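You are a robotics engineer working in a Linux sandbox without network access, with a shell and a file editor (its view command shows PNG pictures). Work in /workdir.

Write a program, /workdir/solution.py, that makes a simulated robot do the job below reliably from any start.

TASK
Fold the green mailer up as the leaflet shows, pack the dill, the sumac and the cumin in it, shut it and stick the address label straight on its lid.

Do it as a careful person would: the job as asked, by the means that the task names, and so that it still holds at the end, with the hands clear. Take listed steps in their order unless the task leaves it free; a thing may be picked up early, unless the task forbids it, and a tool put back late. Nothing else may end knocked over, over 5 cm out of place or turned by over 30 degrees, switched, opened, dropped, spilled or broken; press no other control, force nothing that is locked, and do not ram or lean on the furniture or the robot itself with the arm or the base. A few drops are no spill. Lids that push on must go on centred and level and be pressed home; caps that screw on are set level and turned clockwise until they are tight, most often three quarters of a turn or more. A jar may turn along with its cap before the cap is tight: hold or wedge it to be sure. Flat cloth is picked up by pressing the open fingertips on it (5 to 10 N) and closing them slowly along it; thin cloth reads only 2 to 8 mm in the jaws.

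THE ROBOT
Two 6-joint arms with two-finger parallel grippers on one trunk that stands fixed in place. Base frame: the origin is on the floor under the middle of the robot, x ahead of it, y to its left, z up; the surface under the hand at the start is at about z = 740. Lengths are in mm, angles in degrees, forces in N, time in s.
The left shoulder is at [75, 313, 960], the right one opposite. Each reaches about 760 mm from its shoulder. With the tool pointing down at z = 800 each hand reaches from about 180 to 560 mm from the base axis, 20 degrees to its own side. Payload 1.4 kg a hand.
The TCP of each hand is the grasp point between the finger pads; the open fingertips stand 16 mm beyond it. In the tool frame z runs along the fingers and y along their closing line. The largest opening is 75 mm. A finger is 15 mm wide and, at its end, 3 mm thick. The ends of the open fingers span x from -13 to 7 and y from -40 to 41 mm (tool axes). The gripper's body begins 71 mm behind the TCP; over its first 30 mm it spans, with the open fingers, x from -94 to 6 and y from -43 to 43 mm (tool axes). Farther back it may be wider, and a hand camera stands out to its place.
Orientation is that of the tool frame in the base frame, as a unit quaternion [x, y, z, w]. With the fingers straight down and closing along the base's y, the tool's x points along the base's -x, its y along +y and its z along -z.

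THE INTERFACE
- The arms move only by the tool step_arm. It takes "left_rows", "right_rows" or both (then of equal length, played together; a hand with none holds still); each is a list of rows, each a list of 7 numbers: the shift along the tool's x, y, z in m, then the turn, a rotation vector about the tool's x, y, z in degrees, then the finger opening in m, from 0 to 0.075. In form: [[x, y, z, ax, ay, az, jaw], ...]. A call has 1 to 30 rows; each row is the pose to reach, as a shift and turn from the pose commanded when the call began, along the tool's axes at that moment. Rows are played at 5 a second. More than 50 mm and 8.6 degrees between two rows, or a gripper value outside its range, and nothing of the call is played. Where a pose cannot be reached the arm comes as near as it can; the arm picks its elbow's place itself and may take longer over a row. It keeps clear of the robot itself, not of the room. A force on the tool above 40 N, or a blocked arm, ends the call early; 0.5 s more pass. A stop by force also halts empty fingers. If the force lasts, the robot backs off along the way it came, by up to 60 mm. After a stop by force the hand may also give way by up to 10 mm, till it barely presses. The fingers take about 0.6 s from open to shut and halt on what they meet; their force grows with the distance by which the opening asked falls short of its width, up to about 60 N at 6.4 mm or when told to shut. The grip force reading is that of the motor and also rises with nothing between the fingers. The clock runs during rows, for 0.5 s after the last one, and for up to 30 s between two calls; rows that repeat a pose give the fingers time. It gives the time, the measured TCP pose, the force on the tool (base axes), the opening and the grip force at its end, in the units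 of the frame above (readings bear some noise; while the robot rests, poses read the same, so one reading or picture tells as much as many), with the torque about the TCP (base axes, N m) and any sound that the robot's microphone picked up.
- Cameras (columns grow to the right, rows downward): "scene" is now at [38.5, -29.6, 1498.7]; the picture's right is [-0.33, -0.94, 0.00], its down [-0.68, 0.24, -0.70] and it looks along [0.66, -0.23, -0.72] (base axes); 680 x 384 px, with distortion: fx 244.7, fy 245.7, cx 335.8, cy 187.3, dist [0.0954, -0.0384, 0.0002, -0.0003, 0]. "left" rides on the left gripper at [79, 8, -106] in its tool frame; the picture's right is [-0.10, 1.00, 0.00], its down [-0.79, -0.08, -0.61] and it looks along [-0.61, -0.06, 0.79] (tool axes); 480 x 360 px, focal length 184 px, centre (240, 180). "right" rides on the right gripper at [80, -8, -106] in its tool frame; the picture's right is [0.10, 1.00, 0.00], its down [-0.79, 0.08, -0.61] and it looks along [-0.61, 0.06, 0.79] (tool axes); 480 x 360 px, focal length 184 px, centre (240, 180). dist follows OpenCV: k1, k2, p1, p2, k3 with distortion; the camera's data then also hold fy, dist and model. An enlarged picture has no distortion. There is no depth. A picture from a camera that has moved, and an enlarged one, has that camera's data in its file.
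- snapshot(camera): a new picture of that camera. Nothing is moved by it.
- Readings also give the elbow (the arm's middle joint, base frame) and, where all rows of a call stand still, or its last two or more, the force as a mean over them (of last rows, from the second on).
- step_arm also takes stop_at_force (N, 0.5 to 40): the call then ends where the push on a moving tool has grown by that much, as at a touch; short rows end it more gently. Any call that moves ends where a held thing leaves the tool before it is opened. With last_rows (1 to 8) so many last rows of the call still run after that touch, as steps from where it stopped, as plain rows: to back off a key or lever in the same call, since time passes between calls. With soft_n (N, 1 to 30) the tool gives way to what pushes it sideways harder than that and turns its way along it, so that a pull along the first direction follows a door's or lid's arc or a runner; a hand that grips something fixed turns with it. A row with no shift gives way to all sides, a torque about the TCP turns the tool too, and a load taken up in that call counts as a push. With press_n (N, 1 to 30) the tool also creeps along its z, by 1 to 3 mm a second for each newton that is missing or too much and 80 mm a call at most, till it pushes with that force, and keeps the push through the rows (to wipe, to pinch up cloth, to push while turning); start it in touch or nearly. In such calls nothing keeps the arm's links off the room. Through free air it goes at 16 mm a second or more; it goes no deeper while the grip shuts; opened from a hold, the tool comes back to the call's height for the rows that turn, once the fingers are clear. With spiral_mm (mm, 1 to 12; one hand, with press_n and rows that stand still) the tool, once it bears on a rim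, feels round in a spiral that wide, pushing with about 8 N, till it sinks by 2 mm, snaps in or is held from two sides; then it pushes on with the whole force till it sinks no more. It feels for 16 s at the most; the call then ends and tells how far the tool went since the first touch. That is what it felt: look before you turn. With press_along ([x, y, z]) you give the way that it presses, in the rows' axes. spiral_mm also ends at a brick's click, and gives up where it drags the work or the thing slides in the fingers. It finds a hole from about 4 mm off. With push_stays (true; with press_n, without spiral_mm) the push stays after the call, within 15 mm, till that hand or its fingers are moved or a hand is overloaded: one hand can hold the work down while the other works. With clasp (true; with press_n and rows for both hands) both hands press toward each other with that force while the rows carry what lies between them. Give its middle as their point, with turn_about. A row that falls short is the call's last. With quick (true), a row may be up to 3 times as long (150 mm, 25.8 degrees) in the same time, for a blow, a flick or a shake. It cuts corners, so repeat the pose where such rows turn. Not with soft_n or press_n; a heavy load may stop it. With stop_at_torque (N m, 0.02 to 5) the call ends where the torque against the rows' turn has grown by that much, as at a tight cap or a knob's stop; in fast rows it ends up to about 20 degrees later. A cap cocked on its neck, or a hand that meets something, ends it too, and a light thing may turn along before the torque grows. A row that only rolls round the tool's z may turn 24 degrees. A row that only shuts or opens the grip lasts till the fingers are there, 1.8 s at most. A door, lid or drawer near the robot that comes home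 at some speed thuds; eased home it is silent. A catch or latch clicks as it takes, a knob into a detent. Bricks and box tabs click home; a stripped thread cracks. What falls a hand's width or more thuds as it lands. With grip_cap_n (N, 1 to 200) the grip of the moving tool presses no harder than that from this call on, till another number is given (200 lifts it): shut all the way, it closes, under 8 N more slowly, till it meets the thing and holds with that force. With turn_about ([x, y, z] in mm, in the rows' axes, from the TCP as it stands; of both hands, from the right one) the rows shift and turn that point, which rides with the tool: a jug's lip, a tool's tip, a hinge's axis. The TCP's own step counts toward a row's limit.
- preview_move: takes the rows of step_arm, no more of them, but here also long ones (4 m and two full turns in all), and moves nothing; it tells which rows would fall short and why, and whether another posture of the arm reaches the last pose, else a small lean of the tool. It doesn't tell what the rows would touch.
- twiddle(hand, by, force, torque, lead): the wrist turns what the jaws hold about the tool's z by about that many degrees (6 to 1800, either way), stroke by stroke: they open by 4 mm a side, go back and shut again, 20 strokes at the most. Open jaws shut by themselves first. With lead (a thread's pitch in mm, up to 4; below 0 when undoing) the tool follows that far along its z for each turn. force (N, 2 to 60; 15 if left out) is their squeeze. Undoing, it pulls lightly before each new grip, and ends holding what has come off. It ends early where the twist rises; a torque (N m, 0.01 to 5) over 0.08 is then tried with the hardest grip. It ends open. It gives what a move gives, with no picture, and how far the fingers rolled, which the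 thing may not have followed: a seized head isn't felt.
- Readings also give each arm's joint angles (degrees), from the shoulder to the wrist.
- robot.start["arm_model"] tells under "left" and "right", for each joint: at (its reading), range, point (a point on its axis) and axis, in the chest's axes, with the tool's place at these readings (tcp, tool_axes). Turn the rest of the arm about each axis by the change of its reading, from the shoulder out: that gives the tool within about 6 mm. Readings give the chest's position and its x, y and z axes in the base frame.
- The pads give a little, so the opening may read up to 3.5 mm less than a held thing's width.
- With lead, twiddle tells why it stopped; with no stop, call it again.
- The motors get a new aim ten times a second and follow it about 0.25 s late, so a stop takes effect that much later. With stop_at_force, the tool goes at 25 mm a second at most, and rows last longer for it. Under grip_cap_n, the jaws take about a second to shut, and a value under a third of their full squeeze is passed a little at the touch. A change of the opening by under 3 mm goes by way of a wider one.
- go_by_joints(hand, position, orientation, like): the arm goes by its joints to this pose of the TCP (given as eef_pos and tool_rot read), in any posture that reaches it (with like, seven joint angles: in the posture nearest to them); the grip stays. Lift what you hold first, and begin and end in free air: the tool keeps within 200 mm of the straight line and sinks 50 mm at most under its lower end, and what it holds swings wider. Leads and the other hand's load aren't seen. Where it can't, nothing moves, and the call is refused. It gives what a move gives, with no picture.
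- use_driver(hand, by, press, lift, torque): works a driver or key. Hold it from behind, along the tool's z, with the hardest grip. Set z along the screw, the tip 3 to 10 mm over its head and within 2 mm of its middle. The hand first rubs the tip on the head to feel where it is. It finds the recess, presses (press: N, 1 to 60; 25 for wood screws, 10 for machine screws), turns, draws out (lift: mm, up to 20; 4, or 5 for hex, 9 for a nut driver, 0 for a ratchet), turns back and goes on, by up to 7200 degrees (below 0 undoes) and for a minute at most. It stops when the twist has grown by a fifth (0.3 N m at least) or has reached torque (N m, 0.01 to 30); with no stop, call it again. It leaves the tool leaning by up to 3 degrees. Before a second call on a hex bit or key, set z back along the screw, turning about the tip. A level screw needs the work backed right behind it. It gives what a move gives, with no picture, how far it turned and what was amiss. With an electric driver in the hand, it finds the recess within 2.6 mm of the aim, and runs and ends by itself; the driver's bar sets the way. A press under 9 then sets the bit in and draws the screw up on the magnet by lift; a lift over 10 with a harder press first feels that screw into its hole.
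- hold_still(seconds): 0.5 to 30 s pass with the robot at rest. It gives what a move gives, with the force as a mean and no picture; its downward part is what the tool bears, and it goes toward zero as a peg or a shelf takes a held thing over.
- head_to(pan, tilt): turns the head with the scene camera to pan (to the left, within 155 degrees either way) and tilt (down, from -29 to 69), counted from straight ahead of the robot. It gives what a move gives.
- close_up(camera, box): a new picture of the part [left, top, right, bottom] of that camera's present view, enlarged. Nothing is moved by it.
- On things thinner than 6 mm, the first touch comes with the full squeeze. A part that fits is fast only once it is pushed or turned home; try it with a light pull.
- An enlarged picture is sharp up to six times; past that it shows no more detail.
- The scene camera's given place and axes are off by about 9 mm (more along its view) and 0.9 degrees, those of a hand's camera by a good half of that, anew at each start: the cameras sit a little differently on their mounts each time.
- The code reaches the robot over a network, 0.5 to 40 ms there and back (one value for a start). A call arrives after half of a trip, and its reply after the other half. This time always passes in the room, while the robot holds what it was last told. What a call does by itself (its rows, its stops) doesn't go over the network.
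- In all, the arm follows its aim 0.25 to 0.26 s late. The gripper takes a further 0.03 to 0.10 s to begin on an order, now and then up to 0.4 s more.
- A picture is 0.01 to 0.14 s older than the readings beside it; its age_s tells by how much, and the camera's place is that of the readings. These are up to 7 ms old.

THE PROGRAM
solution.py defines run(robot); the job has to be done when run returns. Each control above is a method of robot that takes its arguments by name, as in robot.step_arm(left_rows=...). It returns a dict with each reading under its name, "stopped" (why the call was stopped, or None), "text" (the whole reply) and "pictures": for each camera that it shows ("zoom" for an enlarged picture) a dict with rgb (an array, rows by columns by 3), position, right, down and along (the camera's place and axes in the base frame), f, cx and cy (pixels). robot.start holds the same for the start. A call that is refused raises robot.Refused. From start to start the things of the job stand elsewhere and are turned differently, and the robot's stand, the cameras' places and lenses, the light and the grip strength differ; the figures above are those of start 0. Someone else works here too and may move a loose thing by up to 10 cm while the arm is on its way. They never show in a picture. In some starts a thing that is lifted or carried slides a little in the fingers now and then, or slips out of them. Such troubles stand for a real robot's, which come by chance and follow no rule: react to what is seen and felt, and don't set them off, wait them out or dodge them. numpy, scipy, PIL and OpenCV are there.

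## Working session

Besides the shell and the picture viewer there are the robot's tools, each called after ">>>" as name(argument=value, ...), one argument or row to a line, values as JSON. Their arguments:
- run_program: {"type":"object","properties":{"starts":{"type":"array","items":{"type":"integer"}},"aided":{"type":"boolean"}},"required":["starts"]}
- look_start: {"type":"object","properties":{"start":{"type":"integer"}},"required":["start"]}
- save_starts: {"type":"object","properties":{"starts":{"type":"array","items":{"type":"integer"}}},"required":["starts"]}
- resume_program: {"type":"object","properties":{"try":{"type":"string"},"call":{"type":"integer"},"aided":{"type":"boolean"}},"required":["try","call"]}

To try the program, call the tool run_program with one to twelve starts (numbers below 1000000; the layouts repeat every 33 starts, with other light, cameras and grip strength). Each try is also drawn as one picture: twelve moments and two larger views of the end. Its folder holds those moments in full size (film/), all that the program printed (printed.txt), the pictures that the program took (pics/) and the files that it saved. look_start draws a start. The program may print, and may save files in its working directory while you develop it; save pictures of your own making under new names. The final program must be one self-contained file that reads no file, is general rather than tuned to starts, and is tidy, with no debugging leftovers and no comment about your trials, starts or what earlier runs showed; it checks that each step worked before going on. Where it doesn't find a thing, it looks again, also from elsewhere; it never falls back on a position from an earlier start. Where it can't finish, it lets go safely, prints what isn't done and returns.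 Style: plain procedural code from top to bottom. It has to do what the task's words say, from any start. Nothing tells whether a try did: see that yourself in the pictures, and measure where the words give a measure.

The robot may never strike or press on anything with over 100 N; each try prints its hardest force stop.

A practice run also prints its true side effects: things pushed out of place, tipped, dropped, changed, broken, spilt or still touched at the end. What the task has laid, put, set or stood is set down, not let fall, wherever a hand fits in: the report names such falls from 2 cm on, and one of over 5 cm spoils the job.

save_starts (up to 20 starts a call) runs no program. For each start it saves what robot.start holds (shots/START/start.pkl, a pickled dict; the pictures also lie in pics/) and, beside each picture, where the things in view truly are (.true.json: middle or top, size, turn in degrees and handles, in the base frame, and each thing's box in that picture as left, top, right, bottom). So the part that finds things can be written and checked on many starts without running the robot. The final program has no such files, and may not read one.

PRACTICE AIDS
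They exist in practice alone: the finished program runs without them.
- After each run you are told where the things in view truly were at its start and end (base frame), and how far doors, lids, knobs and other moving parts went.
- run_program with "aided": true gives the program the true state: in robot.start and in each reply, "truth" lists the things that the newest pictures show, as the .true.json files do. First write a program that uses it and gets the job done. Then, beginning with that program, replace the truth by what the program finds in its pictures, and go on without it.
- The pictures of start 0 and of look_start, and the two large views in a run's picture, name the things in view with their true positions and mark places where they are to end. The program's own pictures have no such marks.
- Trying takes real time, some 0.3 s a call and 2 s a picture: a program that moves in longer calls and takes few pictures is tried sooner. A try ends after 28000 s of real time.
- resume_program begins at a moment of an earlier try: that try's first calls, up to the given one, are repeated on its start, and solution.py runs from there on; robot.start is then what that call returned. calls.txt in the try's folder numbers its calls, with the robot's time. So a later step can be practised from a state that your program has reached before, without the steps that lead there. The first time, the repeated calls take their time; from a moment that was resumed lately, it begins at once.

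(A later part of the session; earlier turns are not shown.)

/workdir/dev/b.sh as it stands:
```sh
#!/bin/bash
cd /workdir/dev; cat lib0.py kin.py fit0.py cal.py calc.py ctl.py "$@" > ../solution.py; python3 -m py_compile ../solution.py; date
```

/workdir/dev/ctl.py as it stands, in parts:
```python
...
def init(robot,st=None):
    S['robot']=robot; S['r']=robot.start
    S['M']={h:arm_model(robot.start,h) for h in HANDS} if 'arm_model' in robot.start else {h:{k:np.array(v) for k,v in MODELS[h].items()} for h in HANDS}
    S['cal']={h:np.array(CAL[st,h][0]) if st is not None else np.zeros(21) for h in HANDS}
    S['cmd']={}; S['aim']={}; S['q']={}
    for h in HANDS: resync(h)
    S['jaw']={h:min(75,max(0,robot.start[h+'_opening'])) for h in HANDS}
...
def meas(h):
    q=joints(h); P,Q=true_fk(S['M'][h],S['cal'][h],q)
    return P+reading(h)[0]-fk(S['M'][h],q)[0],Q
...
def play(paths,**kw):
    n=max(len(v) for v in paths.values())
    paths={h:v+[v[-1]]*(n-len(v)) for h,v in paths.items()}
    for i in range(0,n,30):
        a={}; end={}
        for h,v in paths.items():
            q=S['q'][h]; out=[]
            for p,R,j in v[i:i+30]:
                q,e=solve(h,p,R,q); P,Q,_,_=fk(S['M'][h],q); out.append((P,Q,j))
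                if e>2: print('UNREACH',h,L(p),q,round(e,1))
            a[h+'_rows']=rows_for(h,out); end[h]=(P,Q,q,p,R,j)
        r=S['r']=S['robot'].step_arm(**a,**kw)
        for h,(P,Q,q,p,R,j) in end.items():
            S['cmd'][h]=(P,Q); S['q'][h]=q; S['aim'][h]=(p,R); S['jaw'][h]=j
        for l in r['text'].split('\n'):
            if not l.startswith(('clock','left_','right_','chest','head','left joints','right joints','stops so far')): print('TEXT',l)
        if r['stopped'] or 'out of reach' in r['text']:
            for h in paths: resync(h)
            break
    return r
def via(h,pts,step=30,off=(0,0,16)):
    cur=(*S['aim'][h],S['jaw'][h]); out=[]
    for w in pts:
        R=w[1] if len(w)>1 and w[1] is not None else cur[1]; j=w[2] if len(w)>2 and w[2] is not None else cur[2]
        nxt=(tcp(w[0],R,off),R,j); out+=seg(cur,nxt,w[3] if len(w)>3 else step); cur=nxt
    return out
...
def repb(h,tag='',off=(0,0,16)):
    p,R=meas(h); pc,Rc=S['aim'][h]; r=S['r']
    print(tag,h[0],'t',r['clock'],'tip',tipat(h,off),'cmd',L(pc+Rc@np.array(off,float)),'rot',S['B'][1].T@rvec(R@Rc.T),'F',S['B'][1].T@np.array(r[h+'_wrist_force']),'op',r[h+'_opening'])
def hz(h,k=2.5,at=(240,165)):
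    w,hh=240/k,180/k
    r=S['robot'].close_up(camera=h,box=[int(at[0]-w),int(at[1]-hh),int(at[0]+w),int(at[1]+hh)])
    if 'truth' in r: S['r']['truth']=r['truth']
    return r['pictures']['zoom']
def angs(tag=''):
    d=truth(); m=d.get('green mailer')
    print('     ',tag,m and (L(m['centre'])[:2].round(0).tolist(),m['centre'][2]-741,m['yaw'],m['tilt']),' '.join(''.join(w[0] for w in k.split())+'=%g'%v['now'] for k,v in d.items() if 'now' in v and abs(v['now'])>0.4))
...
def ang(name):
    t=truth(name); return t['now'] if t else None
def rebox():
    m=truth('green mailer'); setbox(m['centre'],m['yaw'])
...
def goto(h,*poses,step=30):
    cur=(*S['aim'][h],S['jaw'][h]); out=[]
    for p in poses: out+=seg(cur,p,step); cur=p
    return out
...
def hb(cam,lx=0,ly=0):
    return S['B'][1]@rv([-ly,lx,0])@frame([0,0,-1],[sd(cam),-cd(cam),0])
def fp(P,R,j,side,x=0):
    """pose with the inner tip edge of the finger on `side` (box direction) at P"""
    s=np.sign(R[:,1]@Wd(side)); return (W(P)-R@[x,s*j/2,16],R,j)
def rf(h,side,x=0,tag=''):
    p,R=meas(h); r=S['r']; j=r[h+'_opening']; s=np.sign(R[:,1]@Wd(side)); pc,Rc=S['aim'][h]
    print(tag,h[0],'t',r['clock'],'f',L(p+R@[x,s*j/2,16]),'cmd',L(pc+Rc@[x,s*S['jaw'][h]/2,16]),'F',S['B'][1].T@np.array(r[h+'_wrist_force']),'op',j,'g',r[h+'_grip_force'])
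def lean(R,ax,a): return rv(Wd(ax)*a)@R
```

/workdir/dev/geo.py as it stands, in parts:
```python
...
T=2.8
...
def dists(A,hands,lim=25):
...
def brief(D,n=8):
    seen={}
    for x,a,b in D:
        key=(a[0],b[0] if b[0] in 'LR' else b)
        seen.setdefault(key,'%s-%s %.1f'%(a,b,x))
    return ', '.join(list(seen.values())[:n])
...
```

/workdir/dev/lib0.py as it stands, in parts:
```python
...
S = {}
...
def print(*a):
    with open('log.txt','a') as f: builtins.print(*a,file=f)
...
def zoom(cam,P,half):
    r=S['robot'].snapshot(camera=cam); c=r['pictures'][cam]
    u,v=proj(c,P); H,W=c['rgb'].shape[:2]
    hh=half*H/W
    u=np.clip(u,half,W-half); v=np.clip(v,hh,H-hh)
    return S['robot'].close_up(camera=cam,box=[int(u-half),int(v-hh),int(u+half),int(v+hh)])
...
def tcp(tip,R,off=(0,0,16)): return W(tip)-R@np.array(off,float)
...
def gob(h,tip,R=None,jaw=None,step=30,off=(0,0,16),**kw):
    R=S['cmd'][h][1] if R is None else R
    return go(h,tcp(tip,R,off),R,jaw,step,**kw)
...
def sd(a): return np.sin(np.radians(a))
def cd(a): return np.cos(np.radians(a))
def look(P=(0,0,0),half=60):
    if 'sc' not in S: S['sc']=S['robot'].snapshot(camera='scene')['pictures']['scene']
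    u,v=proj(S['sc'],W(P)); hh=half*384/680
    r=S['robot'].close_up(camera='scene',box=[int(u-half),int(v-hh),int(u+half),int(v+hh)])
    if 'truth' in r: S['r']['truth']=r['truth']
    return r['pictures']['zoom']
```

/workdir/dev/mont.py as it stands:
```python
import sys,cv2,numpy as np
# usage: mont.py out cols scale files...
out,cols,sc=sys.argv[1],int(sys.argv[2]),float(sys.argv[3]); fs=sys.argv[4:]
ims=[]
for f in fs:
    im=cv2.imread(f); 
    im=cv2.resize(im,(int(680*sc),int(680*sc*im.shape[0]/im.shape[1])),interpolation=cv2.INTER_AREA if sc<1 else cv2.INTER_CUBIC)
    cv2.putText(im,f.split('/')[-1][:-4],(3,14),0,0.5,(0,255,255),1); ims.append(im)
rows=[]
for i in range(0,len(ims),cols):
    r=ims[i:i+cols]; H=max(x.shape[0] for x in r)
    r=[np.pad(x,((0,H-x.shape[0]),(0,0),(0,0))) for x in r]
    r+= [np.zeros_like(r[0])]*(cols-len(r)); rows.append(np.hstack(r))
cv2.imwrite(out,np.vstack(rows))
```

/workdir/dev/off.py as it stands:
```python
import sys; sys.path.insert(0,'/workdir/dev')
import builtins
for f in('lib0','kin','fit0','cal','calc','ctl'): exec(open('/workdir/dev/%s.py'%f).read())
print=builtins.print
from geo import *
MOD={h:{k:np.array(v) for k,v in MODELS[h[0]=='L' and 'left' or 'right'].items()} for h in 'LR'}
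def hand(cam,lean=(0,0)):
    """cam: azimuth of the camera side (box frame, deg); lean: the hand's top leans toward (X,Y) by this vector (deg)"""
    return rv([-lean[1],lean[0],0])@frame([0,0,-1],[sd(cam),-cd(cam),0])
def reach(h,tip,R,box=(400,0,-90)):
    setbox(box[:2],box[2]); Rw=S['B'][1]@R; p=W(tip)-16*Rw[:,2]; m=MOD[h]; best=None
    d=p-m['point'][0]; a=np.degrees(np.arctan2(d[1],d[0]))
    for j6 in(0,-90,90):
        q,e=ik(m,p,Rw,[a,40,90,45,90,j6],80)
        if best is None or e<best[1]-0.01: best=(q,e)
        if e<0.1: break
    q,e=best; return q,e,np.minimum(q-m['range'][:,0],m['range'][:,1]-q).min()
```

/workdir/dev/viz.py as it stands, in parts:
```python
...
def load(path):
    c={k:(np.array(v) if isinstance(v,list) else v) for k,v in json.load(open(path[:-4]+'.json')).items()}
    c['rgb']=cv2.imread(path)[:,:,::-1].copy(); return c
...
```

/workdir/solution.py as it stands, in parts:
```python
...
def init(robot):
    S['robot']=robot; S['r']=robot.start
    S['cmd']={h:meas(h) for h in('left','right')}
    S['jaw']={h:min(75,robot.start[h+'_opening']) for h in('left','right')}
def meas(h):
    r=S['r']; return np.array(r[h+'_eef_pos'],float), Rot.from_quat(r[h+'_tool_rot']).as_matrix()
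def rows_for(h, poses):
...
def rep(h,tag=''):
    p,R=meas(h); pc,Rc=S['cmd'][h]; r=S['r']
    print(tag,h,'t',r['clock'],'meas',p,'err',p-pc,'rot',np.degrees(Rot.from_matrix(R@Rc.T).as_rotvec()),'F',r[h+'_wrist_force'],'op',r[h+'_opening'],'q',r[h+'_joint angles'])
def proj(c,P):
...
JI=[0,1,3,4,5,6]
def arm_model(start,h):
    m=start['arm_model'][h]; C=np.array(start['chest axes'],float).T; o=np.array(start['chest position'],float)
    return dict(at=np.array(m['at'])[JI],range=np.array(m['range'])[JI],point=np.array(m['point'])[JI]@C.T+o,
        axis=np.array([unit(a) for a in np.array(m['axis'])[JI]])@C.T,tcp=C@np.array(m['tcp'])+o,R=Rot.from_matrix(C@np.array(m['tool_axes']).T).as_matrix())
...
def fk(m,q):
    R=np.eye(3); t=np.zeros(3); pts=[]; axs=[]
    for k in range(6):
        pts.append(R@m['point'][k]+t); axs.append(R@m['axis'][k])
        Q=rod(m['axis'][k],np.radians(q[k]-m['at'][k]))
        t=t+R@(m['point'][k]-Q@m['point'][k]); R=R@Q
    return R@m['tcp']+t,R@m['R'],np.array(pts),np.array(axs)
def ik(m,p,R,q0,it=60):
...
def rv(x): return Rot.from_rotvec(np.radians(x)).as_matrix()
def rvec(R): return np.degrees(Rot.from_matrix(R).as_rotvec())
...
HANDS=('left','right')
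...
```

```bash
cd /workdir; cat > dev/last.sh <<'EOF'
#!/bin/bash
# last.sh cols scale
cd /workdir; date; d=$(ls -d runs/* | tail -1); echo $d; python3 -c "
import re,sys
s=open('$d/log.txt').read(); s=re.sub(r'\n {4,}',' | ',s); s=re.sub(r' +',' ',s).replace('[ ','[').replace(' ]',']')
print('\n'.join(l[:260] for l in s.split('\n')))"; ls $d/pics/*zoom.png >/dev/null 2>&1 && python3 dev/mont.py /tmp/m.png ${1:-3} ${2:-0.7} $d/pics/*zoom.png || rm -f /tmp/m.png
EOF
dev/last.sh 2 0.8
```

```text
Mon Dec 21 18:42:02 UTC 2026
runs/020_start27
 r t 6.1 f [86.7 -27.2 15.8] cmd [85. -27.5 14.] F [2.9 -3.2 0.2] op 75.1 g 0.1
 l t 6.1 f [-89.7 -112.8 10.] cmd [-85. -106. 14.] F [0.4 -0.6 1.3] op 30.3 g 0.0
 r t 7.5 f [87.1 -27.9 3.5] cmd [85. -27.5 0.] F [1.9 -1.2 7.9] op 75.0 g 0.1
 l t 7.5 f [-85.5 -107.5 2.5] cmd [-85. -105. 4.] F [-0.3 -1.9 5.] op 30.3 g 0.1
 r t 9.1 f [89. -31.2 -1.1] cmd [85. -27.5 -12.] F [0.7 -1.5 29.] op 71.0 g 0.1
 r t 10.2 f [89. -32.3 -0.9] cmd [85. -41. -12.4] F [0.8 -7.5 29.6] op 66.2 g 11.8
 r t 11.4 f [89. -32. 0.] cmd [85. -42. -11.] F [0.7 -6.1 24.3] op 65.7 g 9.8 | ([0.0, 0.0], 1.0, -95.0, 0) fw=8.9
 l t 13.0 f [-87.4 -93.7 2.2] cmd [-85. -84. 7.] F [-0.4 -9.8 11.5] op 30.7 g 1.3 | ([0.0, 0.0], 1.0, -96.0, 0) fw=9
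 r t 14.0 f [88.5 -31.5 0.6] cmd [85. -31.5 -10.] F [1.7 -2.9 20.1] op 69.6 g 0.0 | ([1.0, 2.0], 3.0, -97.0, 2) rfe=1.5 row=2.3 fw=3.6 rbe=1.7
push l t 15.1 f [-88.9 -84.3 7.6] cmd [-85. -77. 13.] F [-1. -1.3 -4.] op 30.4 g 1.2 | ([2.0, 6.0], 6.0, -99.0, 3) rfe=2.8 row=3.5 fw=3.4 rbe=3
rel l t 16.1 f [-85.6 -94.1 2.4] cmd [-85. -92. 4.] F [-0.9 1.4 1.7] op 30.6 g 0.2 | ([2.0, 6.0], 1.0, -99.0, 0) rfe=1.4 row=1.1 fw=1.1 rbe=1.3
push l t 18.1 f [-85.2 -66.8 21.] cmd [-85. -68. 22.] F [0.4 1.2 -1.8] op 55.2 g 0.1 | ([2.0, 6.0], 1.0, -99.0, 0) rfe=1.4 row=1 fw=0.6 rbe=1.3
rel l t 19.5 f [-86.2 -94.2 2.5] cmd [-85. -92. 4.] F [0.1 0.3 2.3] op 30.4 g 0.0 | ([2.0, 6.0], 1.0, -99.0, 0) rfe=1.4 row=1 fw=0.6 rbe=1.3
push l t 21.8 f [-85.3 -56.6 30.4] cmd [-85. -58. 32.] F [0.6 -0.1 -2.5] op 55.3 g 0.1 | ([2.0, 6.0], 1.0, -99.0, 0) rfe=1.4 row=1 fw=0.5
rel l t 23.3 f [-86.3 -93.4 2.3] cmd [-85. -92. 4.] F [-0.9 0. 4.2] op 30.4 g 0.1 | ([2.0, 6.0], 1.0, -99.0, 0) rfe=1.3 row=1 fw=0.5 rbe=1.3
 r t 24.5 f [87.8 -32.5 0.9] cmd [85. -31.5 -10.] F [-0.4 0.3 15.8] op 69.6 g 0.1
push l t 27.1 f [-84.5 -46.7 37.7] cmd [-85. -48. 38.] F [-0.6 -2.4 -0.5] op 55.3 g 0.0 | ([2.0, 6.0], 1.0, -99.0, 0) rfe=1.3 row=1 fw=0.5 rbe=1.3
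rel l t 28.8 f [-86.9 -87. 5.4] cmd [-85. -84. 7.] F [-0.5 0.7 3.1] op 30.3 g 0.2 | ([2.0, 6.0], 1.0, -99.0, 0) rfe=1.3 row=1 fw=0.5 rbe=1.3
push l t 31.4 f [-84.6 -34.1 38.2] cmd [-85. -36. 38.] F [-2.2 -2.9 0.8] op 55.2 g 0.0 | ([2.0, 6.0], 1.0, -99.0, 0) rfe=1.3 row=1 fw=0.5 rbe=1.3
rel l t 33.0 f [-86. -80.1 10.9] cmd [-85. -77. 13.] F [-0.3 -0.1 1.8] op 30.4 g 0.0 | ([2.0, 6.0], 1.0, -99.0, 0) rfe=1.3 row=1 fw=0.5 rbe=1.3
push l t 35.8 f [-84.8 -22.2 36.2] cmd [-85. -24. 35.] F [-0.2 -2.2 0.7] op 55.3 g 0.0 | ([2.0, 6.0], 1.0, -99.0, 0) rfe=1.3 row=1 fw=0.5 rbe=1.3
rel l t 37.3 f [-85.4 -69.9 21.] cmd [-85. -68. 22.] F [-1.5 1.1 1.7] op 55.3 g 0.1 | ([3.0, 5.0], 1.0, -99.0, 0) rfe=1.3 row=1 fw=0.5 rbe=1.3 | ([3.0, 5.0], 1.0, -99.0, 0) rfe=1.3 row=1 fw=0.5 rbe=1.3 | ([3.0, 5.0], 1.0, -99.0, 0) rfe=1.3 row=1 fw=0.5 rbe=1.3
```

```bash
cd /workdir/dev; python3 - <<'EOF'
s=open('ctl.py').read()
s=s.replace("""            q=S['q'][h]; out=[]
""","""            q=S['q'][h]; out=[]; qs[h]=[]
""").replace("a={}; end={}","a={}; end={}; qs={}").replace("out.append((P,Q,j))","out.append((P,Q,j)); qs[h].append(q)")
s=s.replace("""        for h,(P,Q,q,p,R,j) in end.items():
""","""        with open('track.pkl','ab') as f: pickle.dump((qs,{k:v for k,v in r.items() if k not in('pictures','text')}),f)
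        for h,(P,Q,q,p,R,j) in end.items():
""")
open('ctl.py','w').write(s)
EOF
cat >> ctl.py <<'EOF'
def fine(h,pose,n=3,tol=0.7):
    for _ in range(n):
        p,R=meas(h); e=pose[0]+16*pose[1][:,2]-p-16*R[:,2]
        if np.abs(e).max()<tol: break
        a,Q=S['aim'][h]; play({h:[(a+e,Q,S['jaw'][h])]})
    return S['aim'][h][0]-pose[0]
def sh(pose,b): return (pose[0]+b,*pose[1:])
EOF
cat > e9.py <<'EOF'
def run(robot):
    init(robot,27); rebox()
    S['r']=robot.head_to(pan=0, tilt=62)
    F=[0,-1,0]; K=[0,1,0]; X=85; h='right'; l='left'; RL=hb(180,-15,-30)
    def RP(d,z,phi,j,jc=None):
        p,R,_=fp([X,-46.5+d,z],lean(hb(0,10,0),[-1,0,0],phi),j,K,5); return p,R,jc or j
    def LP(y,z): return fp([-80,y,z],RL,30,F,5)
    play({l:goto(l,LP(-104,110),LP(-104,12)),h:goto(h,RP(19,100,-3,75),RP(19,14,-3,75))}); rf(h,K,5); rf(l,F,5)
    b=fine(l,LP(-104,5)); rf(l,F,5)
    play({h:goto(h,RP(19,0,-3,75),RP(19,-1,-3,71),RP(19,-11,-3,71),step=4)}); rf(h,K,5)
    play({h:[RP(17,-11,-2,68,45)]*3},grip_cap_n=10); rf(h,K,5)
    play({h:goto(h,RP(15,-11,5.5,66,45),step=2)}); rf(h,K,5); angs()
    play({l:goto(l,sh(LP(-86,6),b),step=5)}); rf(l,F,5); angs(); hz(l,2)
    play({h:goto(h,RP(15,-3,6,70),step=5)},grip_cap_n=200); rf(h,K,5); angs()
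    RR=hb(0,25,25)
    play({h:goto(h,RP(15,25,6,70),(tcp([0,-20,25],RR),RR,0),(tcp([-25,-20,12],RR),RR,0),step=15)}); rebox(); angs()
    gob(h,[-25,-20,-8],step=5); repb(h); angs()
    path=[(-90,5),(-84,7),(-77,13),(-68,22),(-58,32),(-48,38),(-36,38),(-24,35)]
    for k in range(2,8):
        def LP(y,z): return sh(fp([-60,y,z],RL,30 if y<-70 else 45,F,5),b)
        if k==5:
            play({l:goto(l,LP(-77,13))})
            play({h:goto(h,(tcp([-25,-20,10],RR),RR,0),(tcp([-10,10,10],RR),RR,0),(tcp([-10,10,-9],RR),RR,0),step=8)}); repb(h)
        play({l:goto(l,*[LP(*p) for p in path[max(0,k-4):k+1]],step=10)}); rf(l,F,5,'push'); angs()
        if k in(5,7): look()
        play({l:goto(l,*[LP(*p) for p in path[max(0,k-4):k][::-1]],step=20)}); rf(l,F,5,'rel'); angs()
    for k in range(3):
        S['r']=robot.hold_still(seconds=2); angs()
    look()
EOF
./b.sh e9.py
cat > t1.py <<'EOF'
exec(open('/workdir/dev/off.py').read())
def ft(P,R,j,s,x=5):  # tip centre such that finger s's inner tip corner is at P
    return np.array(P)-R@[x,s*j/2,0]
RR=hand(0,(25,25)); RL=hand(180,(-15,-30))
for th,P,j,pin in((8,[-80,-90,5],30,[-25,-20,4]),(40,[-60,-77,13],30,[-25,-20,4]),(70,[-60,-58,32],45,[-25,-20,4]),(100,[-60,-36,38],45,[-10,10,4]),(120,[-60,-24,35],45,[-10,10,4])):
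    H={'R':(pin,RR,0),'L':(ft(P,RL,j,-1),RL,j)}
    print(brief(dists({'fw':th},H,30)),reach('R',*H['R'][:2],(412,40,-95))[1:])
EOF
python3 t1.py
```

```text
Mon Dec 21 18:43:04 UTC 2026
Ltipm-fw -5.7, Rtipm-base -2.1, Rtipm-table 0.7, Ltipm-table 3.5, Ltipm-lfe 7.6, Rtipp-fw 22.8, Ltipp-base 23.5, Ltipp-low 25.4 (np.float64(0.022620175916746952), np.float64(20.256910992131196))
Rtipm-base -2.1, Ltipm-fw -0.1, Rtipm-table 0.7, Ltipm-table 11.5, Rtipp-fw 21.7, Lfinm-lfe 23.5, Ltipp-base 25.0 (np.float64(0.022620175916746952), np.float64(20.256910992131196))
Rtipm-base -2.1, Ltipm-fw -1.3, Rtipm-table 0.7, Ltipp-Rfinp 9.0, Rtipp-fw 21.2, Ltipm-lfe 24.2 (np.float64(0.022620175916746952), np.float64(20.256910992131196))
Ltipm-fw -5.4, Rtipm-base -2.1, Rtipm-table 0.7, Ltipp-Rfinp 22.0, Ltipm-lfe 25.5, Rfinm-bw 25.7 (np.float64(3.0598259404813284), np.float64(8.864017996552604))
Ltipm-fw -4.1, Rtipm-base -2.1, Rtipm-table 0.7, Ltipp-Rfinp 11.2, Rfinm-bw 25.7, Ltipm-lfe 27.2 (np.float64(3.0598259404813284), np.float64(8.864017996552604))
```

```bash
cd /workdir/dev; sed -i 's/RR=hb(0,25,25)/RR=hb(0,25,20)/; s/-10,10,/-5,5,/g' e9.py; ./b.sh e9.py
```

```text
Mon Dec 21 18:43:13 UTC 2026
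```

>>> run_program(
  starts=[27],
  aided=true,
)

```text
start 27: the program ran to its end; ended at 53 s after 34 calls; force stops 0; side effects: parcel is still touched; picture: runs/021_start27/film.png
truly, at the start (base frame, mm): green mailer middle [412.0, 40.0, 741.0], turned -95.0 degrees; dill middle [583.0, 469.0, 759.0], turned 109.0 degrees; green mailer inside top [416.0, 40.0, 743.0], turned -95.0 degrees; sumac middle [503.0, 441.0, 759.0], turned 109.0 degrees; cumin middle [422.0, 414.0, 759.0], turned 109.0 degrees; address label middle [474.0, -328.0, 815.0], turned -94.0 degrees; label feeder middle [521.0, -331.0, 777.0], turned -94.0 degrees; green mailer right inner wall middle [397.0, -138.0, 741.0], turned to 0.0 degrees (shut 90.0, open 0.0); green mailer right wall top middle [399.0, -109.0, 741.0], turned to -0.0 degrees (shut 90.0, open 0.0); white parcel board middle [503.0, 441.0, 744.0], turned 109.0 degrees; green mailer right outer wall middle [402.0, -79.0, 741.0], turned to -0.0 degrees (shut 90.0, open 0.0); green mailer right front ear middle [332.0, -63.0, 741.0], turned to -0.0 degrees (shut 90.0, open 0.0); green mailer right back ear middle [474.0, -75.0, 741.0], turned to 0.0 degrees (shut 90.0, open 0.0)
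truly, at the end (base frame, mm): green mailer middle [419.0, 42.0, 741.0], turned -98.0 degrees; dill middle [583.0, 469.0, 759.0], turned 109.0 degrees; green mailer inside top [423.0, 41.0, 743.0], turned -98.0 degrees; cumin middle [422.0, 414.0, 759.0], turned 109.0 degrees; address label middle [474.0, -328.0, 815.0], turned -94.0 degrees; green mailer back wall middle [491.0, 31.0, 742.0], turned to 0.1 degrees (shut 90.0, open 0.0); green mailer left front ear middle [364.0, 161.0, 742.0], turned to -0.0 degrees (shut 90.0, open 0.0); green mailer front wall middle [347.0, 52.0, 742.0], turned to 1.1 degrees (shut 90.0, open 0.0); green mailer left outer wall middle [436.0, 160.0, 742.0], turned to 0.0 degrees (shut 90.0, open 0.0); green mailer left wall top middle [440.0, 190.0, 742.0], turned to -0.0 degrees (shut 90.0, open 0.0); green mailer right outer wall middle [401.0, -77.0, 742.0], turned to 0.7 degrees (shut 90.0, open 0.0); green mailer right back ear middle [474.0, -77.0, 742.0], turned to 1.3 degrees (shut 90.0, open 0.0); green mailer left back ear middle [505.0, 140.0, 742.0], turned to 0.0 degrees (shut 90.0, open 0.0); green mailer right front ear middle [332.0, -57.0, 742.0], turned to 1.3 degrees (shut 90.0, open 0.0); green mailer lid middle [562.0, 21.0, 742.0], turned to 0.1 degrees (shut 90.0, open 0.0); green mailer left inner wall middle [445.0, 219.0, 742.0], turned to -0.0 degrees (shut 90.0, open 0.0)
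truly, parts that move: green mailer right inner wall turns from 90 (shut) to 0 (open) degrees: 0 at the start, 0 to 0 on the way, -0 at the end; green mailer right wall top turns from 90 (shut) to 0 (open) degrees: -0 at the start, -0 to -0 on the way, -0 at the end; green mailer right outer wall turns from 90 (shut) to 0 (open) degrees: -0 at the start, -0 to 2.5 on the way, 0.7 at the end; green mailer right front ear turns from 90 (shut) to 0 (open) degrees: -0 at the start, -0 to 1.7 on the way, 1.3 at the end; green mailer right back ear turns from 90 (shut) to 0 (open) degrees: 0 at the start, 0 to 2 on the way, 1.3 at the end; green mailer left front ear turns from 90 (shut) to 0 (open) degrees: -0 at the start, -0 to -0 on the way, -0 at the end; green mailer front wall turns from 90 (shut) to 0 (open) degrees: 0 at the start, 0 to 8.8 on the way, 1.1 at the end; green mailer left outer wall turns from 90 (shut) to 0 (open) degrees: -0 at the start, -0 to -0 on the way, 0 at the end
```

```bash
cd /workdir; dev/last.sh 2 0.8
```

```text
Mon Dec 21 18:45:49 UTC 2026
runs/021_start27
 r t 6.1 f [85.3 -26.6 17.] cmd [85. -27.5 14.] F [0.1 -0.9 0.7] op 75.1 g 0.1
 l t 6.1 f [-84.4 -110.5 8.7] cmd [-80. -104. 12.] F [0.5 -0.6 1.4] op 30.3 g 0.0
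 l t 8.3 f [-80.2 -104.4 5.] cmd [-79.5 -101.7 8.3] F [1.9 1.9 -2.] op 30.3 g 0.0
 r t 10.6 f [88.2 -30.2 0.3] cmd [85. -27.5 -11.] F [2.2 -1.7 28.9] op 71.2 g 0.1
 r t 11.7 f [88.3 -31.8 0.1] cmd [85. -41. -11.4] F [1.3 -7. 27.5] op 66.4 g 13.4
 r t 12.9 f [88.1 -32. -0.] cmd [85. -42. -10.] F [-0.2 -6. 25.] op 65.9 g 11.8 | ([0.0, 0.0], 1.0, -96.0, 0) fw=8.6
 l t 14.2 f [-81.9 -92.5 4.3] cmd [-79.5 -83.7 9.3] F [-0.9 -4.6 2.1] op 30.4 g 1.5 | ([-0.0, 1.0], 1.0, -96.0, 0) row=0.6 fw=8.8
 r t 15.2 f [87.8 -31.2 2.] cmd [85. -31.5 -3.] F [1.5 -3.4 9.7] op 69.7 g 0.1 | ([1.0, 2.0], 4.0, -97.0, 2) rfe=1.7 row=2.5 fw=3.7 rbe=2 | ([0.0, 0.0], 1.0, -98.0, 0) fw=1.2 row=0.9 rfe=1.4 rbe=1.4
 r t 19.6 tip [-22. -25.7 3.3] cmd [-25. -20. -8.] rot [-2.5 -0.5 -0.7] F [1.3 4.6 14.5] op 0.1 | ([0.0, 0.0], 0.0, -98.0, 0) fw=1.2 rfe=1.4 row=0.9 rbe=1.4
push l t 21.0 f [-57.2 -73.6 15.3] cmd [-59.6 -74.6 16.3] F [0.7 -0.5 -2.5] op 30.2 g 0.0 | ([0.0, 0.0], 0.0, -98.0, 0) fw=1.2 rfe=1.4 row=0.9 rbe=1.4
rel l t 21.9 f [-60. -90.2 6.5] cmd [-59.6 -87.6 8.3] F [-0.6 -0.4 2.2] op 30.2 g 0.1 | ([0.0, 0.0], 0.0, -98.0, 0) fw=1.2 rfe=1.4 row=0.9 rbe=1.4
push l t 23.7 f [-59.5 -63.7 23.8] cmd [-59.6 -65.6 25.3] F [0.1 0. -2.2] op 45.3 g 0.1 | ([0.0, 0.0], 0.0, -98.0, 0) fw=1.2 rfe=1.4 row=0.9 rbe=1.4
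rel l t 25.1 f [-59.9 -89.8 6.3] cmd [-59.6 -87.6 8.3] F [-0.5 0. 2.] op 30.3 g 0.1 | ([0.0, 0.0], 0.0, -98.0, 0) fw=1.2 rfe=1.4 row=0.9 rbe=1.3
push l t 27.3 f [-59.5 -54.6 33.5] cmd [-59.6 -55.6 35.3] F [1.1 0.3 -3.] op 45.3 g 0.1 | ([0.0, 0.0], 0.0, -98.0, 0) fw=1.2 rfe=1.4 row=0.9 rbe=1.3
rel l t 28.9 f [-60.2 -89.9 7.2] cmd [-59.6 -87.6 8.3] F [0. 0.4 2.5] op 30.2 g 0.0 | ([0.0, 0.0], 0.0, -98.0, 0) fw=1.2 rfe=1.4 row=0.9 rbe=1.3
 r t 32.4 tip [-7. 2.7 2.6] cmd [-5. 5. -9.] rot [-1.2 1. -0.5] F [5.6 -3.3 12.7] op 0.1
push l t 34.8 f [-59.3 -43.8 41.1] cmd [-59.6 -45.6 41.3] F [0.5 -0.8 -1.7] op 45.0 g 0.1 | ([-2.0, 2.0], 0.0, -98.0, 0) fw=1.2 row=0.7 rbe=1.3 rfe=1.4
rel l t 36.5 f [-60.4 -84.1 8.9] cmd [-59.6 -81.6 10.3] F [0.1 0.1 1.9] op 30.5 g 0.2 | ([-2.0, 2.0], 0.0, -98.0, 0) fw=1.2 row=0.7 rbe=1.3 rfe=1.4
push l t 39.1 f [-59.4 -31.5 42.6] cmd [-59.6 -33.6 41.3] F [-0.9 -2.5 0.7] op 45.1 g 0.1 | ([-2.0, 2.0], 0.0, -98.0, 0) fw=1.1 row=0.7 rbe=1.3 rfe=1.4
rel l t 40.7 f [-60.9 -76.2 14.9] cmd [-59.6 -74.6 16.3] F [-0.7 1. 2.2] op 30.5 g 0.1 | ([-2.0, 2.0], 0.0, -98.0, 0) fw=1.1 row=0.7 rbe=1.3 rfe=1.4
push l t 43.5 f [-59.7 -22.9 37.9] cmd [-59.6 -21.6 38.3] F [-1.8 -5.6 1.5] op 45.0 g 0.1 | ([-2.0, 2.0], 0.0, -98.0, 0) fw=1.1 row=0.7 rbe=1.3 rfe=1.4
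rel l t 44.9 f [-61.7 -68.7 23.8] cmd [-59.6 -65.6 25.3] F [-0.7 0. 1.6] op 45.1 g 0.1 | ([-2.0, 2.0], 0.0, -98.0, 0) fw=1.1 row=0.7 rbe=1.3 rfe=1.4 | ([-3.0, 2.0], 0.0, -98.0, 0) fw=1.1 row=0.7 rbe=1.3 rfe=1.4 | ([-3.0, 2.0], 0.0, -98.0, 0) fw=1.1 row=0.7 rbe
```

```bash
cd /workdir/dev; cat > e10.py <<'EOF'
def run(robot):
    init(robot,27); rebox()
    S['r']=robot.head_to(pan=0, tilt=62)
    h='left'; o='right'; K=[-1,0,0]; Y=-68
    def PP(d,z,phi,j,jc=None):
        p,R,_=fp([89.5-d,Y,z],hb(-90,-phi,0),j,K,0); return p,R,jc or j
    RR=hb(-90,35,0)
    play({o:via(o,[([200,Y,150],RR,0)]),h:goto(h,PP(16,100,-3,64),PP(16,14,-3,64))}); rf(h,K)
    b=fine(h,PP(16,8,-3,64)); rf(h,K)
    for cap in(9,12,7):
        play({h:goto(h,PP(16,8,-3,64),PP(16,-1,-3,64),PP(16,-10,-3,61),step=4)}); rf(h,K)
        play({h:[PP(16,-10,-2,57,35)]*3},grip_cap_n=cap); rf(h,K)
        for th in(10,20,30,40,50):
            d=13; a,c=d+41.5*cd(th),41.5*sd(th)-2.8
            play({h:goto(h,PP(d,-10,np.degrees(np.arctan2(c,a)),np.hypot(a,c),35),step=3)}); rf(h,K); angs()
            if (ang('right front ear') or 0)<th*.5: break
        hz(h,1.5)
        p,R=S['aim'][h]
        play({h:[(p,R,66),(p,R,66),(p+[0,0,14],R,66),(p+[0,0,30],R,66)]},grip_cap_n=200); rf(h,K); angs(); rebox()
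        if (ang('right front ear') or 0)>6: break
    else: return
    RL=hb(-90,-35,0)
    play({h:via(h,[([50,Y,25],RL,0,15),([50,Y,-7],RL,0,6)]),o:via(o,[([140,Y-5,40],RR,0),([140,Y-5,6],RR,0,8)])}); repb(h); repb(o); angs()
    def tip(a,r=30): return [89.5+r*cd(a)+3*sd(a),Y-5,max(4,1.4+r*sd(a)-3*cd(a))]
    play({o:via(o,[([122,Y-5,5],RR,0,5)])}); repb(o); angs()
    for a in(45,70,90,110,130):
        play({o:via(o,[(tip(b),RR,0,20) for b in range(max(a-60,15),a+1,5)][::2])}); gob(o,tip(a)); repb(o,'push%d'%a); angs()
        if a in(90,130): look()
        play({o:via(o,[(tip(b),RR,0,20) for b in range(a-15,max(a-76,10),-15)])}); repb(o,'  rel'); angs()
    for k in range(3):
        S['r']=robot.hold_still(seconds=2); angs()
EOF
./b.sh e10.py
```

```text
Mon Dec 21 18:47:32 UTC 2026
```

>>> run_program(
  starts=[27],
  aided=true,
)

```text
start 27: the program crashed; ended at 7 s after 3 calls; force stops 0; side effects: none; picture: runs/022_start27/film.png
truly, at the start (base frame, mm): green mailer middle [412.0, 40.0, 741.0], turned -95.0 degrees; dill middle [583.0, 469.0, 759.0], turned 109.0 degrees; green mailer inside top [416.0, 40.0, 743.0], turned -95.0 degrees; sumac middle [503.0, 441.0, 759.0], turned 109.0 degrees; cumin middle [422.0, 414.0, 759.0], turned 109.0 degrees; address label middle [474.0, -328.0, 815.0], turned -94.0 degrees; label feeder middle [521.0, -331.0, 777.0], turned -94.0 degrees; green mailer right inner wall middle [397.0, -138.0, 741.0], turned to 0.0 degrees (shut 90.0, open 0.0); green mailer right wall top middle [399.0, -109.0, 741.0], turned to -0.0 degrees (shut 90.0, open 0.0); white parcel board middle [503.0, 441.0, 744.0], turned 109.0 degrees; green mailer right outer wall middle [402.0, -79.0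, 741.0], turned to -0.0 degrees (shut 90.0, open 0.0); green mailer right front ear middle [332.0, -63.0, 741.0], turned to -0.0 degrees (shut 90.0, open 0.0); green mailer right back ear middle [474.0, -75.0, 741.0], turned to 0.0 degrees (shut 90.0, open 0.0)
truly, at the end (base frame, mm): green mailer middle [412.0, 40.0, 741.0], turned -95.0 degrees; dill middle [583.0, 469.0, 759.0], turned 109.0 degrees; green mailer inside top [416.0, 40.0, 743.0], turned -95.0 degrees; sumac middle [503.0, 441.0, 759.0], turned 109.0 degrees; cumin middle [422.0, 414.0, 759.0], turned 109.0 degrees; address label middle [474.0, -328.0, 815.0], turned -94.0 degrees; green mailer right front ear middle [332.0, -63.0, 741.0], turned to -0.0 degrees (shut 90.0, open 0.0); green mailer right outer wall middle [402.0, -79.0, 741.0], turned to -0.0 degrees (shut 90.0, open 0.0); green mailer right wall top middle [399.0, -109.0, 741.0], turned to -0.0 degrees (shut 90.0, open 0.0); green mailer front wall middle [340.0, 47.0, 741.0], turned to 0.0 degrees (shut 90.0, open 0.0); green mailer right inner wall middle [397.0, -138.0, 741.0], turned to 0.0 degrees (shut 90.0, open 0.0); green mailer right back ear middle [474.0, -75.0, 741.0], turned to 0.0 degrees (shut 90.0, open 0.0); green mailer back wall middle [485.0, 34.0, 741.0], turned to -0.0 degrees (shut 90.0, open 0.0); green mailer left front ear middle [351.0, 156.0, 741.0], turned to -0.0 degrees (shut 90.0, open 0.0); green mailer right lid wing middle [548.0, -73.0, 741.0], turned to 0.0 degrees (shut 90.0, open 0.0); green mailer left outer wall middle [423.0, 160.0, 741.0], turned to -0.0 degrees (shut 90.0, open 0.0)
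truly, parts that move: green mailer right inner wall turns from 90 (shut) to 0 (open) degrees: 0 at the start, 0 to 0 on the way, 0 at the end; green mailer right wall top turns from 90 (shut) to 0 (open) degrees: -0 at the start, -0 to -0 on the way, -0 at the end; green mailer right outer wall turns from 90 (shut) to 0 (open) degrees: -0 at the start, -0 to -0 on the way, -0 at the end; green mailer right front ear turns from 90 (shut) to 0 (open) degrees: -0 at the start, -0 to -0 on the way, -0 at the end; green mailer right back ear turns from 90 (shut) to 0 (open) degrees: 0 at the start, 0 to 0 on the way, 0 at the end; green mailer front wall turns from 90 (shut) to 0 (open) degrees: 0 at the start, 0 to 0 on the way, 0 at the end; green mailer back wall turns from 90 (shut) to 0 (open) degrees: -0 at the start, -0 to -0 on the way, -0 at the end; green mailer left front ear turns from 90 (shut) to 0 (open) degrees: -0 at the start, -0 to -0 on the way, -0 at the end
Traceback (most recent call last):
  File "solution.py", line 352, in run
    b=fine(h,PP(16,8,-3,64)); rf(h,K)
  File "solution.py", line 341, in fine
    a,Q=S['aim'][h]; play({h:[(a+e,Q,S['jaw'][h])]})
                     ~~~~^^^^^^^^^^^^^^^^^^^^^^^^^^^
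  File "solution.py", line 266, in play
    r=S['r']=S['robot'].step_arm(**a,**kw)
             ~~~~~~~~~~~~~~~~~~~^^^^^^^^^^
Refused: row 1 steps farther than a row can; nothing moved
```

```bash
cd /workdir; dev/last.sh 2 0.8
```

```text
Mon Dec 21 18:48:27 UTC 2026
runs/022_start27
TEXT left hand out of reach, approached as far as the arm can: row 23 (row 23: the arm would meet the other arm; short by 11.0 mm and 0.0 degrees)
 l t 6.7 f [64.3 -69.4 100.9] cmd [64.3 -69.4 100.9] F [-5.3 -5.9 -0.7] op 64.0 g 0.0
```

```bash
cd /workdir/dev; cat > mock.py <<'EOF'
"""dry run of ../solution.py on a kinematic stand-in"""
import sys,pickle,json,runpy,os,copy
exec(open('/workdir/dev/off.py').read())
def segd(a,b,c,d):
    t=np.linspace(0,1,12)[:,None]; P=a+t*(b-a); e=d-c; s=np.clip((P-c)@e/(e@e+1e-9),0,1)[:,None]
    return np.linalg.norm(P-c-s*e,axis=1).min()
def caps(m,q):
    P,Q,p,ax=fk(m,q); w=P+Q@[-44,0,-110]
    return [('upper',p[1],p[2],40),('fore',p[2],p[3],38),('wrist',p[3],p[4],38),('yawm',p[4]-ax[4]*30,p[4]+ax[4]*80*np.sign((p[5]-p[4])@ax[4]),35),('roll',p[5],w,34),('camc',P+Q@[-20,0,-125],P+Q@[88,0,-118],24),('bodyc',P+Q@[-70,0,-90],P+Q@[-20,0,-90],40)]
def armgap(ml,ql,mr,qr):
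    return min((segd(a[1],a[2],b[1],b[2])-a[3]-b[3],a[0],b[0]) for a in caps(ml,ql) for b in caps(mr,qr))
def bodygap(m,q):
    out=[]
    for n,a,b,r in caps(m,q)[1:]:
        P=a+np.linspace(0,1,8)[:,None]*(b-a); out.append((np.linalg.norm(np.maximum(np.c_[P[:,0]-160,np.abs(P[:,1])-440,P[:,2]-880],0),axis=1).min()-r,n))
    return min(out)
class Mock:
    class Refused(Exception): pass
    def __init__(s,st):
        s.start=pickle.load(open('/workdir/shots/%d/start.pkl'%st,'rb')); t=json.load(open('/workdir/shots/%d/pics/000_scene.true.json'%st))
        s.start['truth']=t; s.r={k:v for k,v in s.start.items() if k!='pictures'}; s.n=0
        s.m={h:arm_model(s.start,h) for h in HANDS}; s.q={h:np.array(s.start[h+'_joint angles'])[JI] for h in HANDS}
        s.c={h:(np.array(s.start[h+'_eef_pos']),Rot.from_quat(s.start[h+'_tool_rot']).as_matrix()) for h in HANDS}; s.j={h:75 for h in HANDS}
    def reply(s): return dict(copy.deepcopy(s.r),text='',stopped=None)
    def head_to(s,**k): return s.reply()
    def hold_still(s,seconds): s.r['clock']+=seconds; return s.reply()
    def snapshot(s,camera): return dict(pictures={camera:s.start['pictures'][camera]})
    def close_up(s,camera,box): return dict(pictures={'zoom':s.start['pictures'][camera]})
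    def step_arm(s,left_rows=None,right_rows=None,**k):
        s.n+=1; rows={h:r for h,r in zip(HANDS,(left_rows,right_rows)) if r}; c0=dict(s.c); warn={}
        def w(key,v,txt):
            if key not in warn or v<warn[key][0]: warn[key]=(v,txt)
        n=len(list(rows.values())[0]); assert n<=30
        for i in range(n):
            for h,r in rows.items():
                p,R=c0[h]; r=r[i]; p,R=p+R@np.array(r[:3])*1000,R@rv(r[3:6]); assert 0<=r[6]<=0.075,r
                assert np.linalg.norm(p-s.c[h][0])<=50 and np.linalg.norm(rvec(R.T@s.c[h][1]))<=8.6,('row too long',s.n,i)
                s.c[h]=(p,R); s.j[h]=r[6]*1000; s.q[h],e=ik(s.m[h],p,R,s.q[h])
                if e>1: w(h+'ik',-e,'%s ik %.1f q %s'%(h,e,s.q[h]))
                g=bodygap(s.m[h],s.q[h])
                if g[0]<15: w(h+'b',g[0],'%s body %.0f %s row %d'%(h,*g,i))
            g=armgap(s.m['left'],s.q['left'],s.m['right'],s.q['right'])
            if g[0]<25: w('a',g[0],'arms %.0f %s %s row %d'%(*g,i))
            D=[d for d in dists(None,{h[0].upper():(s.c[h][0]+16*s.c[h][1][:,2]-[0,0,740],s.c[h][1],s.j[h]) for h in HANDS},12) if not(d[2]=='table' and d[1][1:4]=='tip')]
            if D: w('h',D[0][0],'hands %s row %d'%(D[0],i))
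        for v in warn.values(): print('call',s.n,v[1])
        for h in rows:
            q=s.q[h]; s.r[h+'_eef_pos']=s.c[h][0].tolist(); s.r[h+'_tool_rot']=Rot.from_matrix(s.c[h][1]).as_quat().tolist(); s.r[h+'_joint angles']=[q[0],q[1],0,*q[2:]]; s.r[h+'_opening']=s.j[h]
        s.r['clock']+=n*.2+.5
        return s.reply()
if __name__=='__main__':
    os.makedirs('/tmp/mock',exist_ok=True); os.chdir('/tmp/mock'); os.system('rm -f *')
    m=Mock(int(sys.argv[1])); runpy.run_path('/workdir/solution.py')['run'](m); print('calls',m.n,'clock',round(m.r['clock']))
    os.system('grep UNREACH log.txt | head -5')
EOF
ls ../shots/27 ../shots/27/pics; python3 mock.py 27
```

```text
../shots/27:
pics
start.pkl

../shots/27/pics:
000_left.json
000_left.png
000_left.true.json
000_right.json
000_right.png
000_right.true.json
000_scene.json
000_scene.png
000_scene.true.json
calls 14 clock 24
```

```bash
cd /workdir/dev; cat > t1.py <<'EOF'
exec(open('/workdir/dev/mock.py').read().split("if __name__")[0])
f=open('/workdir/runs/022_start27/track.pkl','rb'); qs,r=pickle.load(f)
st=pickle.load(open('/workdir/shots/27/start.pkl','rb')); m={h:arm_model(st,h) for h in HANDS}
for i in range(14,len(qs['left'])):
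    H={}
    for h in HANDS:
        P,Q,_,_=fk(m[h],qs[h][i]); H[h[0].upper()]=(P+16*Q[:,2]-[0,0,740],Q,64 if h=='left' else 0)
    print(i+1,armgap(m['left'],qs['left'][i],m['right'],qs['right'][i]),dists(None,H,150)[:2])
print(r['left_eef_pos'],r['right_eef_pos'],qs['left'][-1],qs['right'][-1])
EOF
python3 t1.py
```

```text
15 (np.float64(282.5152703122824), 'wrist', 'bodyc') [(133.3, 'Ltipm', 'table'), (136.3, 'Ltipp', 'table')]
16 (np.float64(250.45786304416487), 'wrist', 'bodyc') [(129.2, 'Ltipm', 'table'), (132.2, 'Ltipp', 'table')]
17 (np.float64(218.7874853401795), 'wrist', 'bodyc') [(125.0, 'Ltipm', 'table'), (128.1, 'Ltipp', 'table')]
18 (np.float64(187.4721554699106), 'wrist', 'bodyc') [(120.9, 'Ltipm', 'table'), (124.0, 'Ltipp', 'table')]
19 (np.float64(156.48332863559278), 'wrist', 'bodyc') [(116.8, 'Ltipm', 'table'), (120.0, 'Ltipp', 'table')]
20 (np.float64(125.80328064969726), 'wrist', 'bodyc') [(112.7, 'Ltipm', 'table'), (116.1, 'Ltipp', 'table')]
21 (np.float64(95.43358275628486), 'wrist', 'bodyc') [(87.7, 'Lfinm', 'Rtipp'), (90.6, 'Lfinm', 'Rtipm')]
22 (np.float64(65.41002051342096), 'wrist', 'bodyc') [(59.5, 'Lfinm', 'Rtipp'), (62.4, 'Lfinm', 'Rtipm')]
23 (np.float64(35.8618434971341), 'wrist', 'bodyc') [(31.5, 'Lfinm', 'Rtipp'), (34.3, 'Lfinm', 'Rtipm')]
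24 (np.float64(27.28394807887733), 'wrist', 'bodyc') [(23.5, 'Lfinm', 'Rtipp'), (26.1, 'Lfinm', 'Rtipm')]
25 (np.float64(26.193561394090835), 'wrist', 'bodyc') [(32.2, 'Lfinm', 'Rtipm'), (32.2, 'Lfinm', 'Rtipp')]
26 (np.float64(32.84472191440193), 'wrist', 'bodyc') [(14.4, 'Ltipm', 'table'), (18.1, 'Ltipp', 'table')]
[334.6, -56.4, 860.0] [325.8, -160.1, 903.9] [51.  61.4 59.1 59.9 93.9 41.1] [  8.1   7.5 121.4  39.6  56.4  15. ]
```

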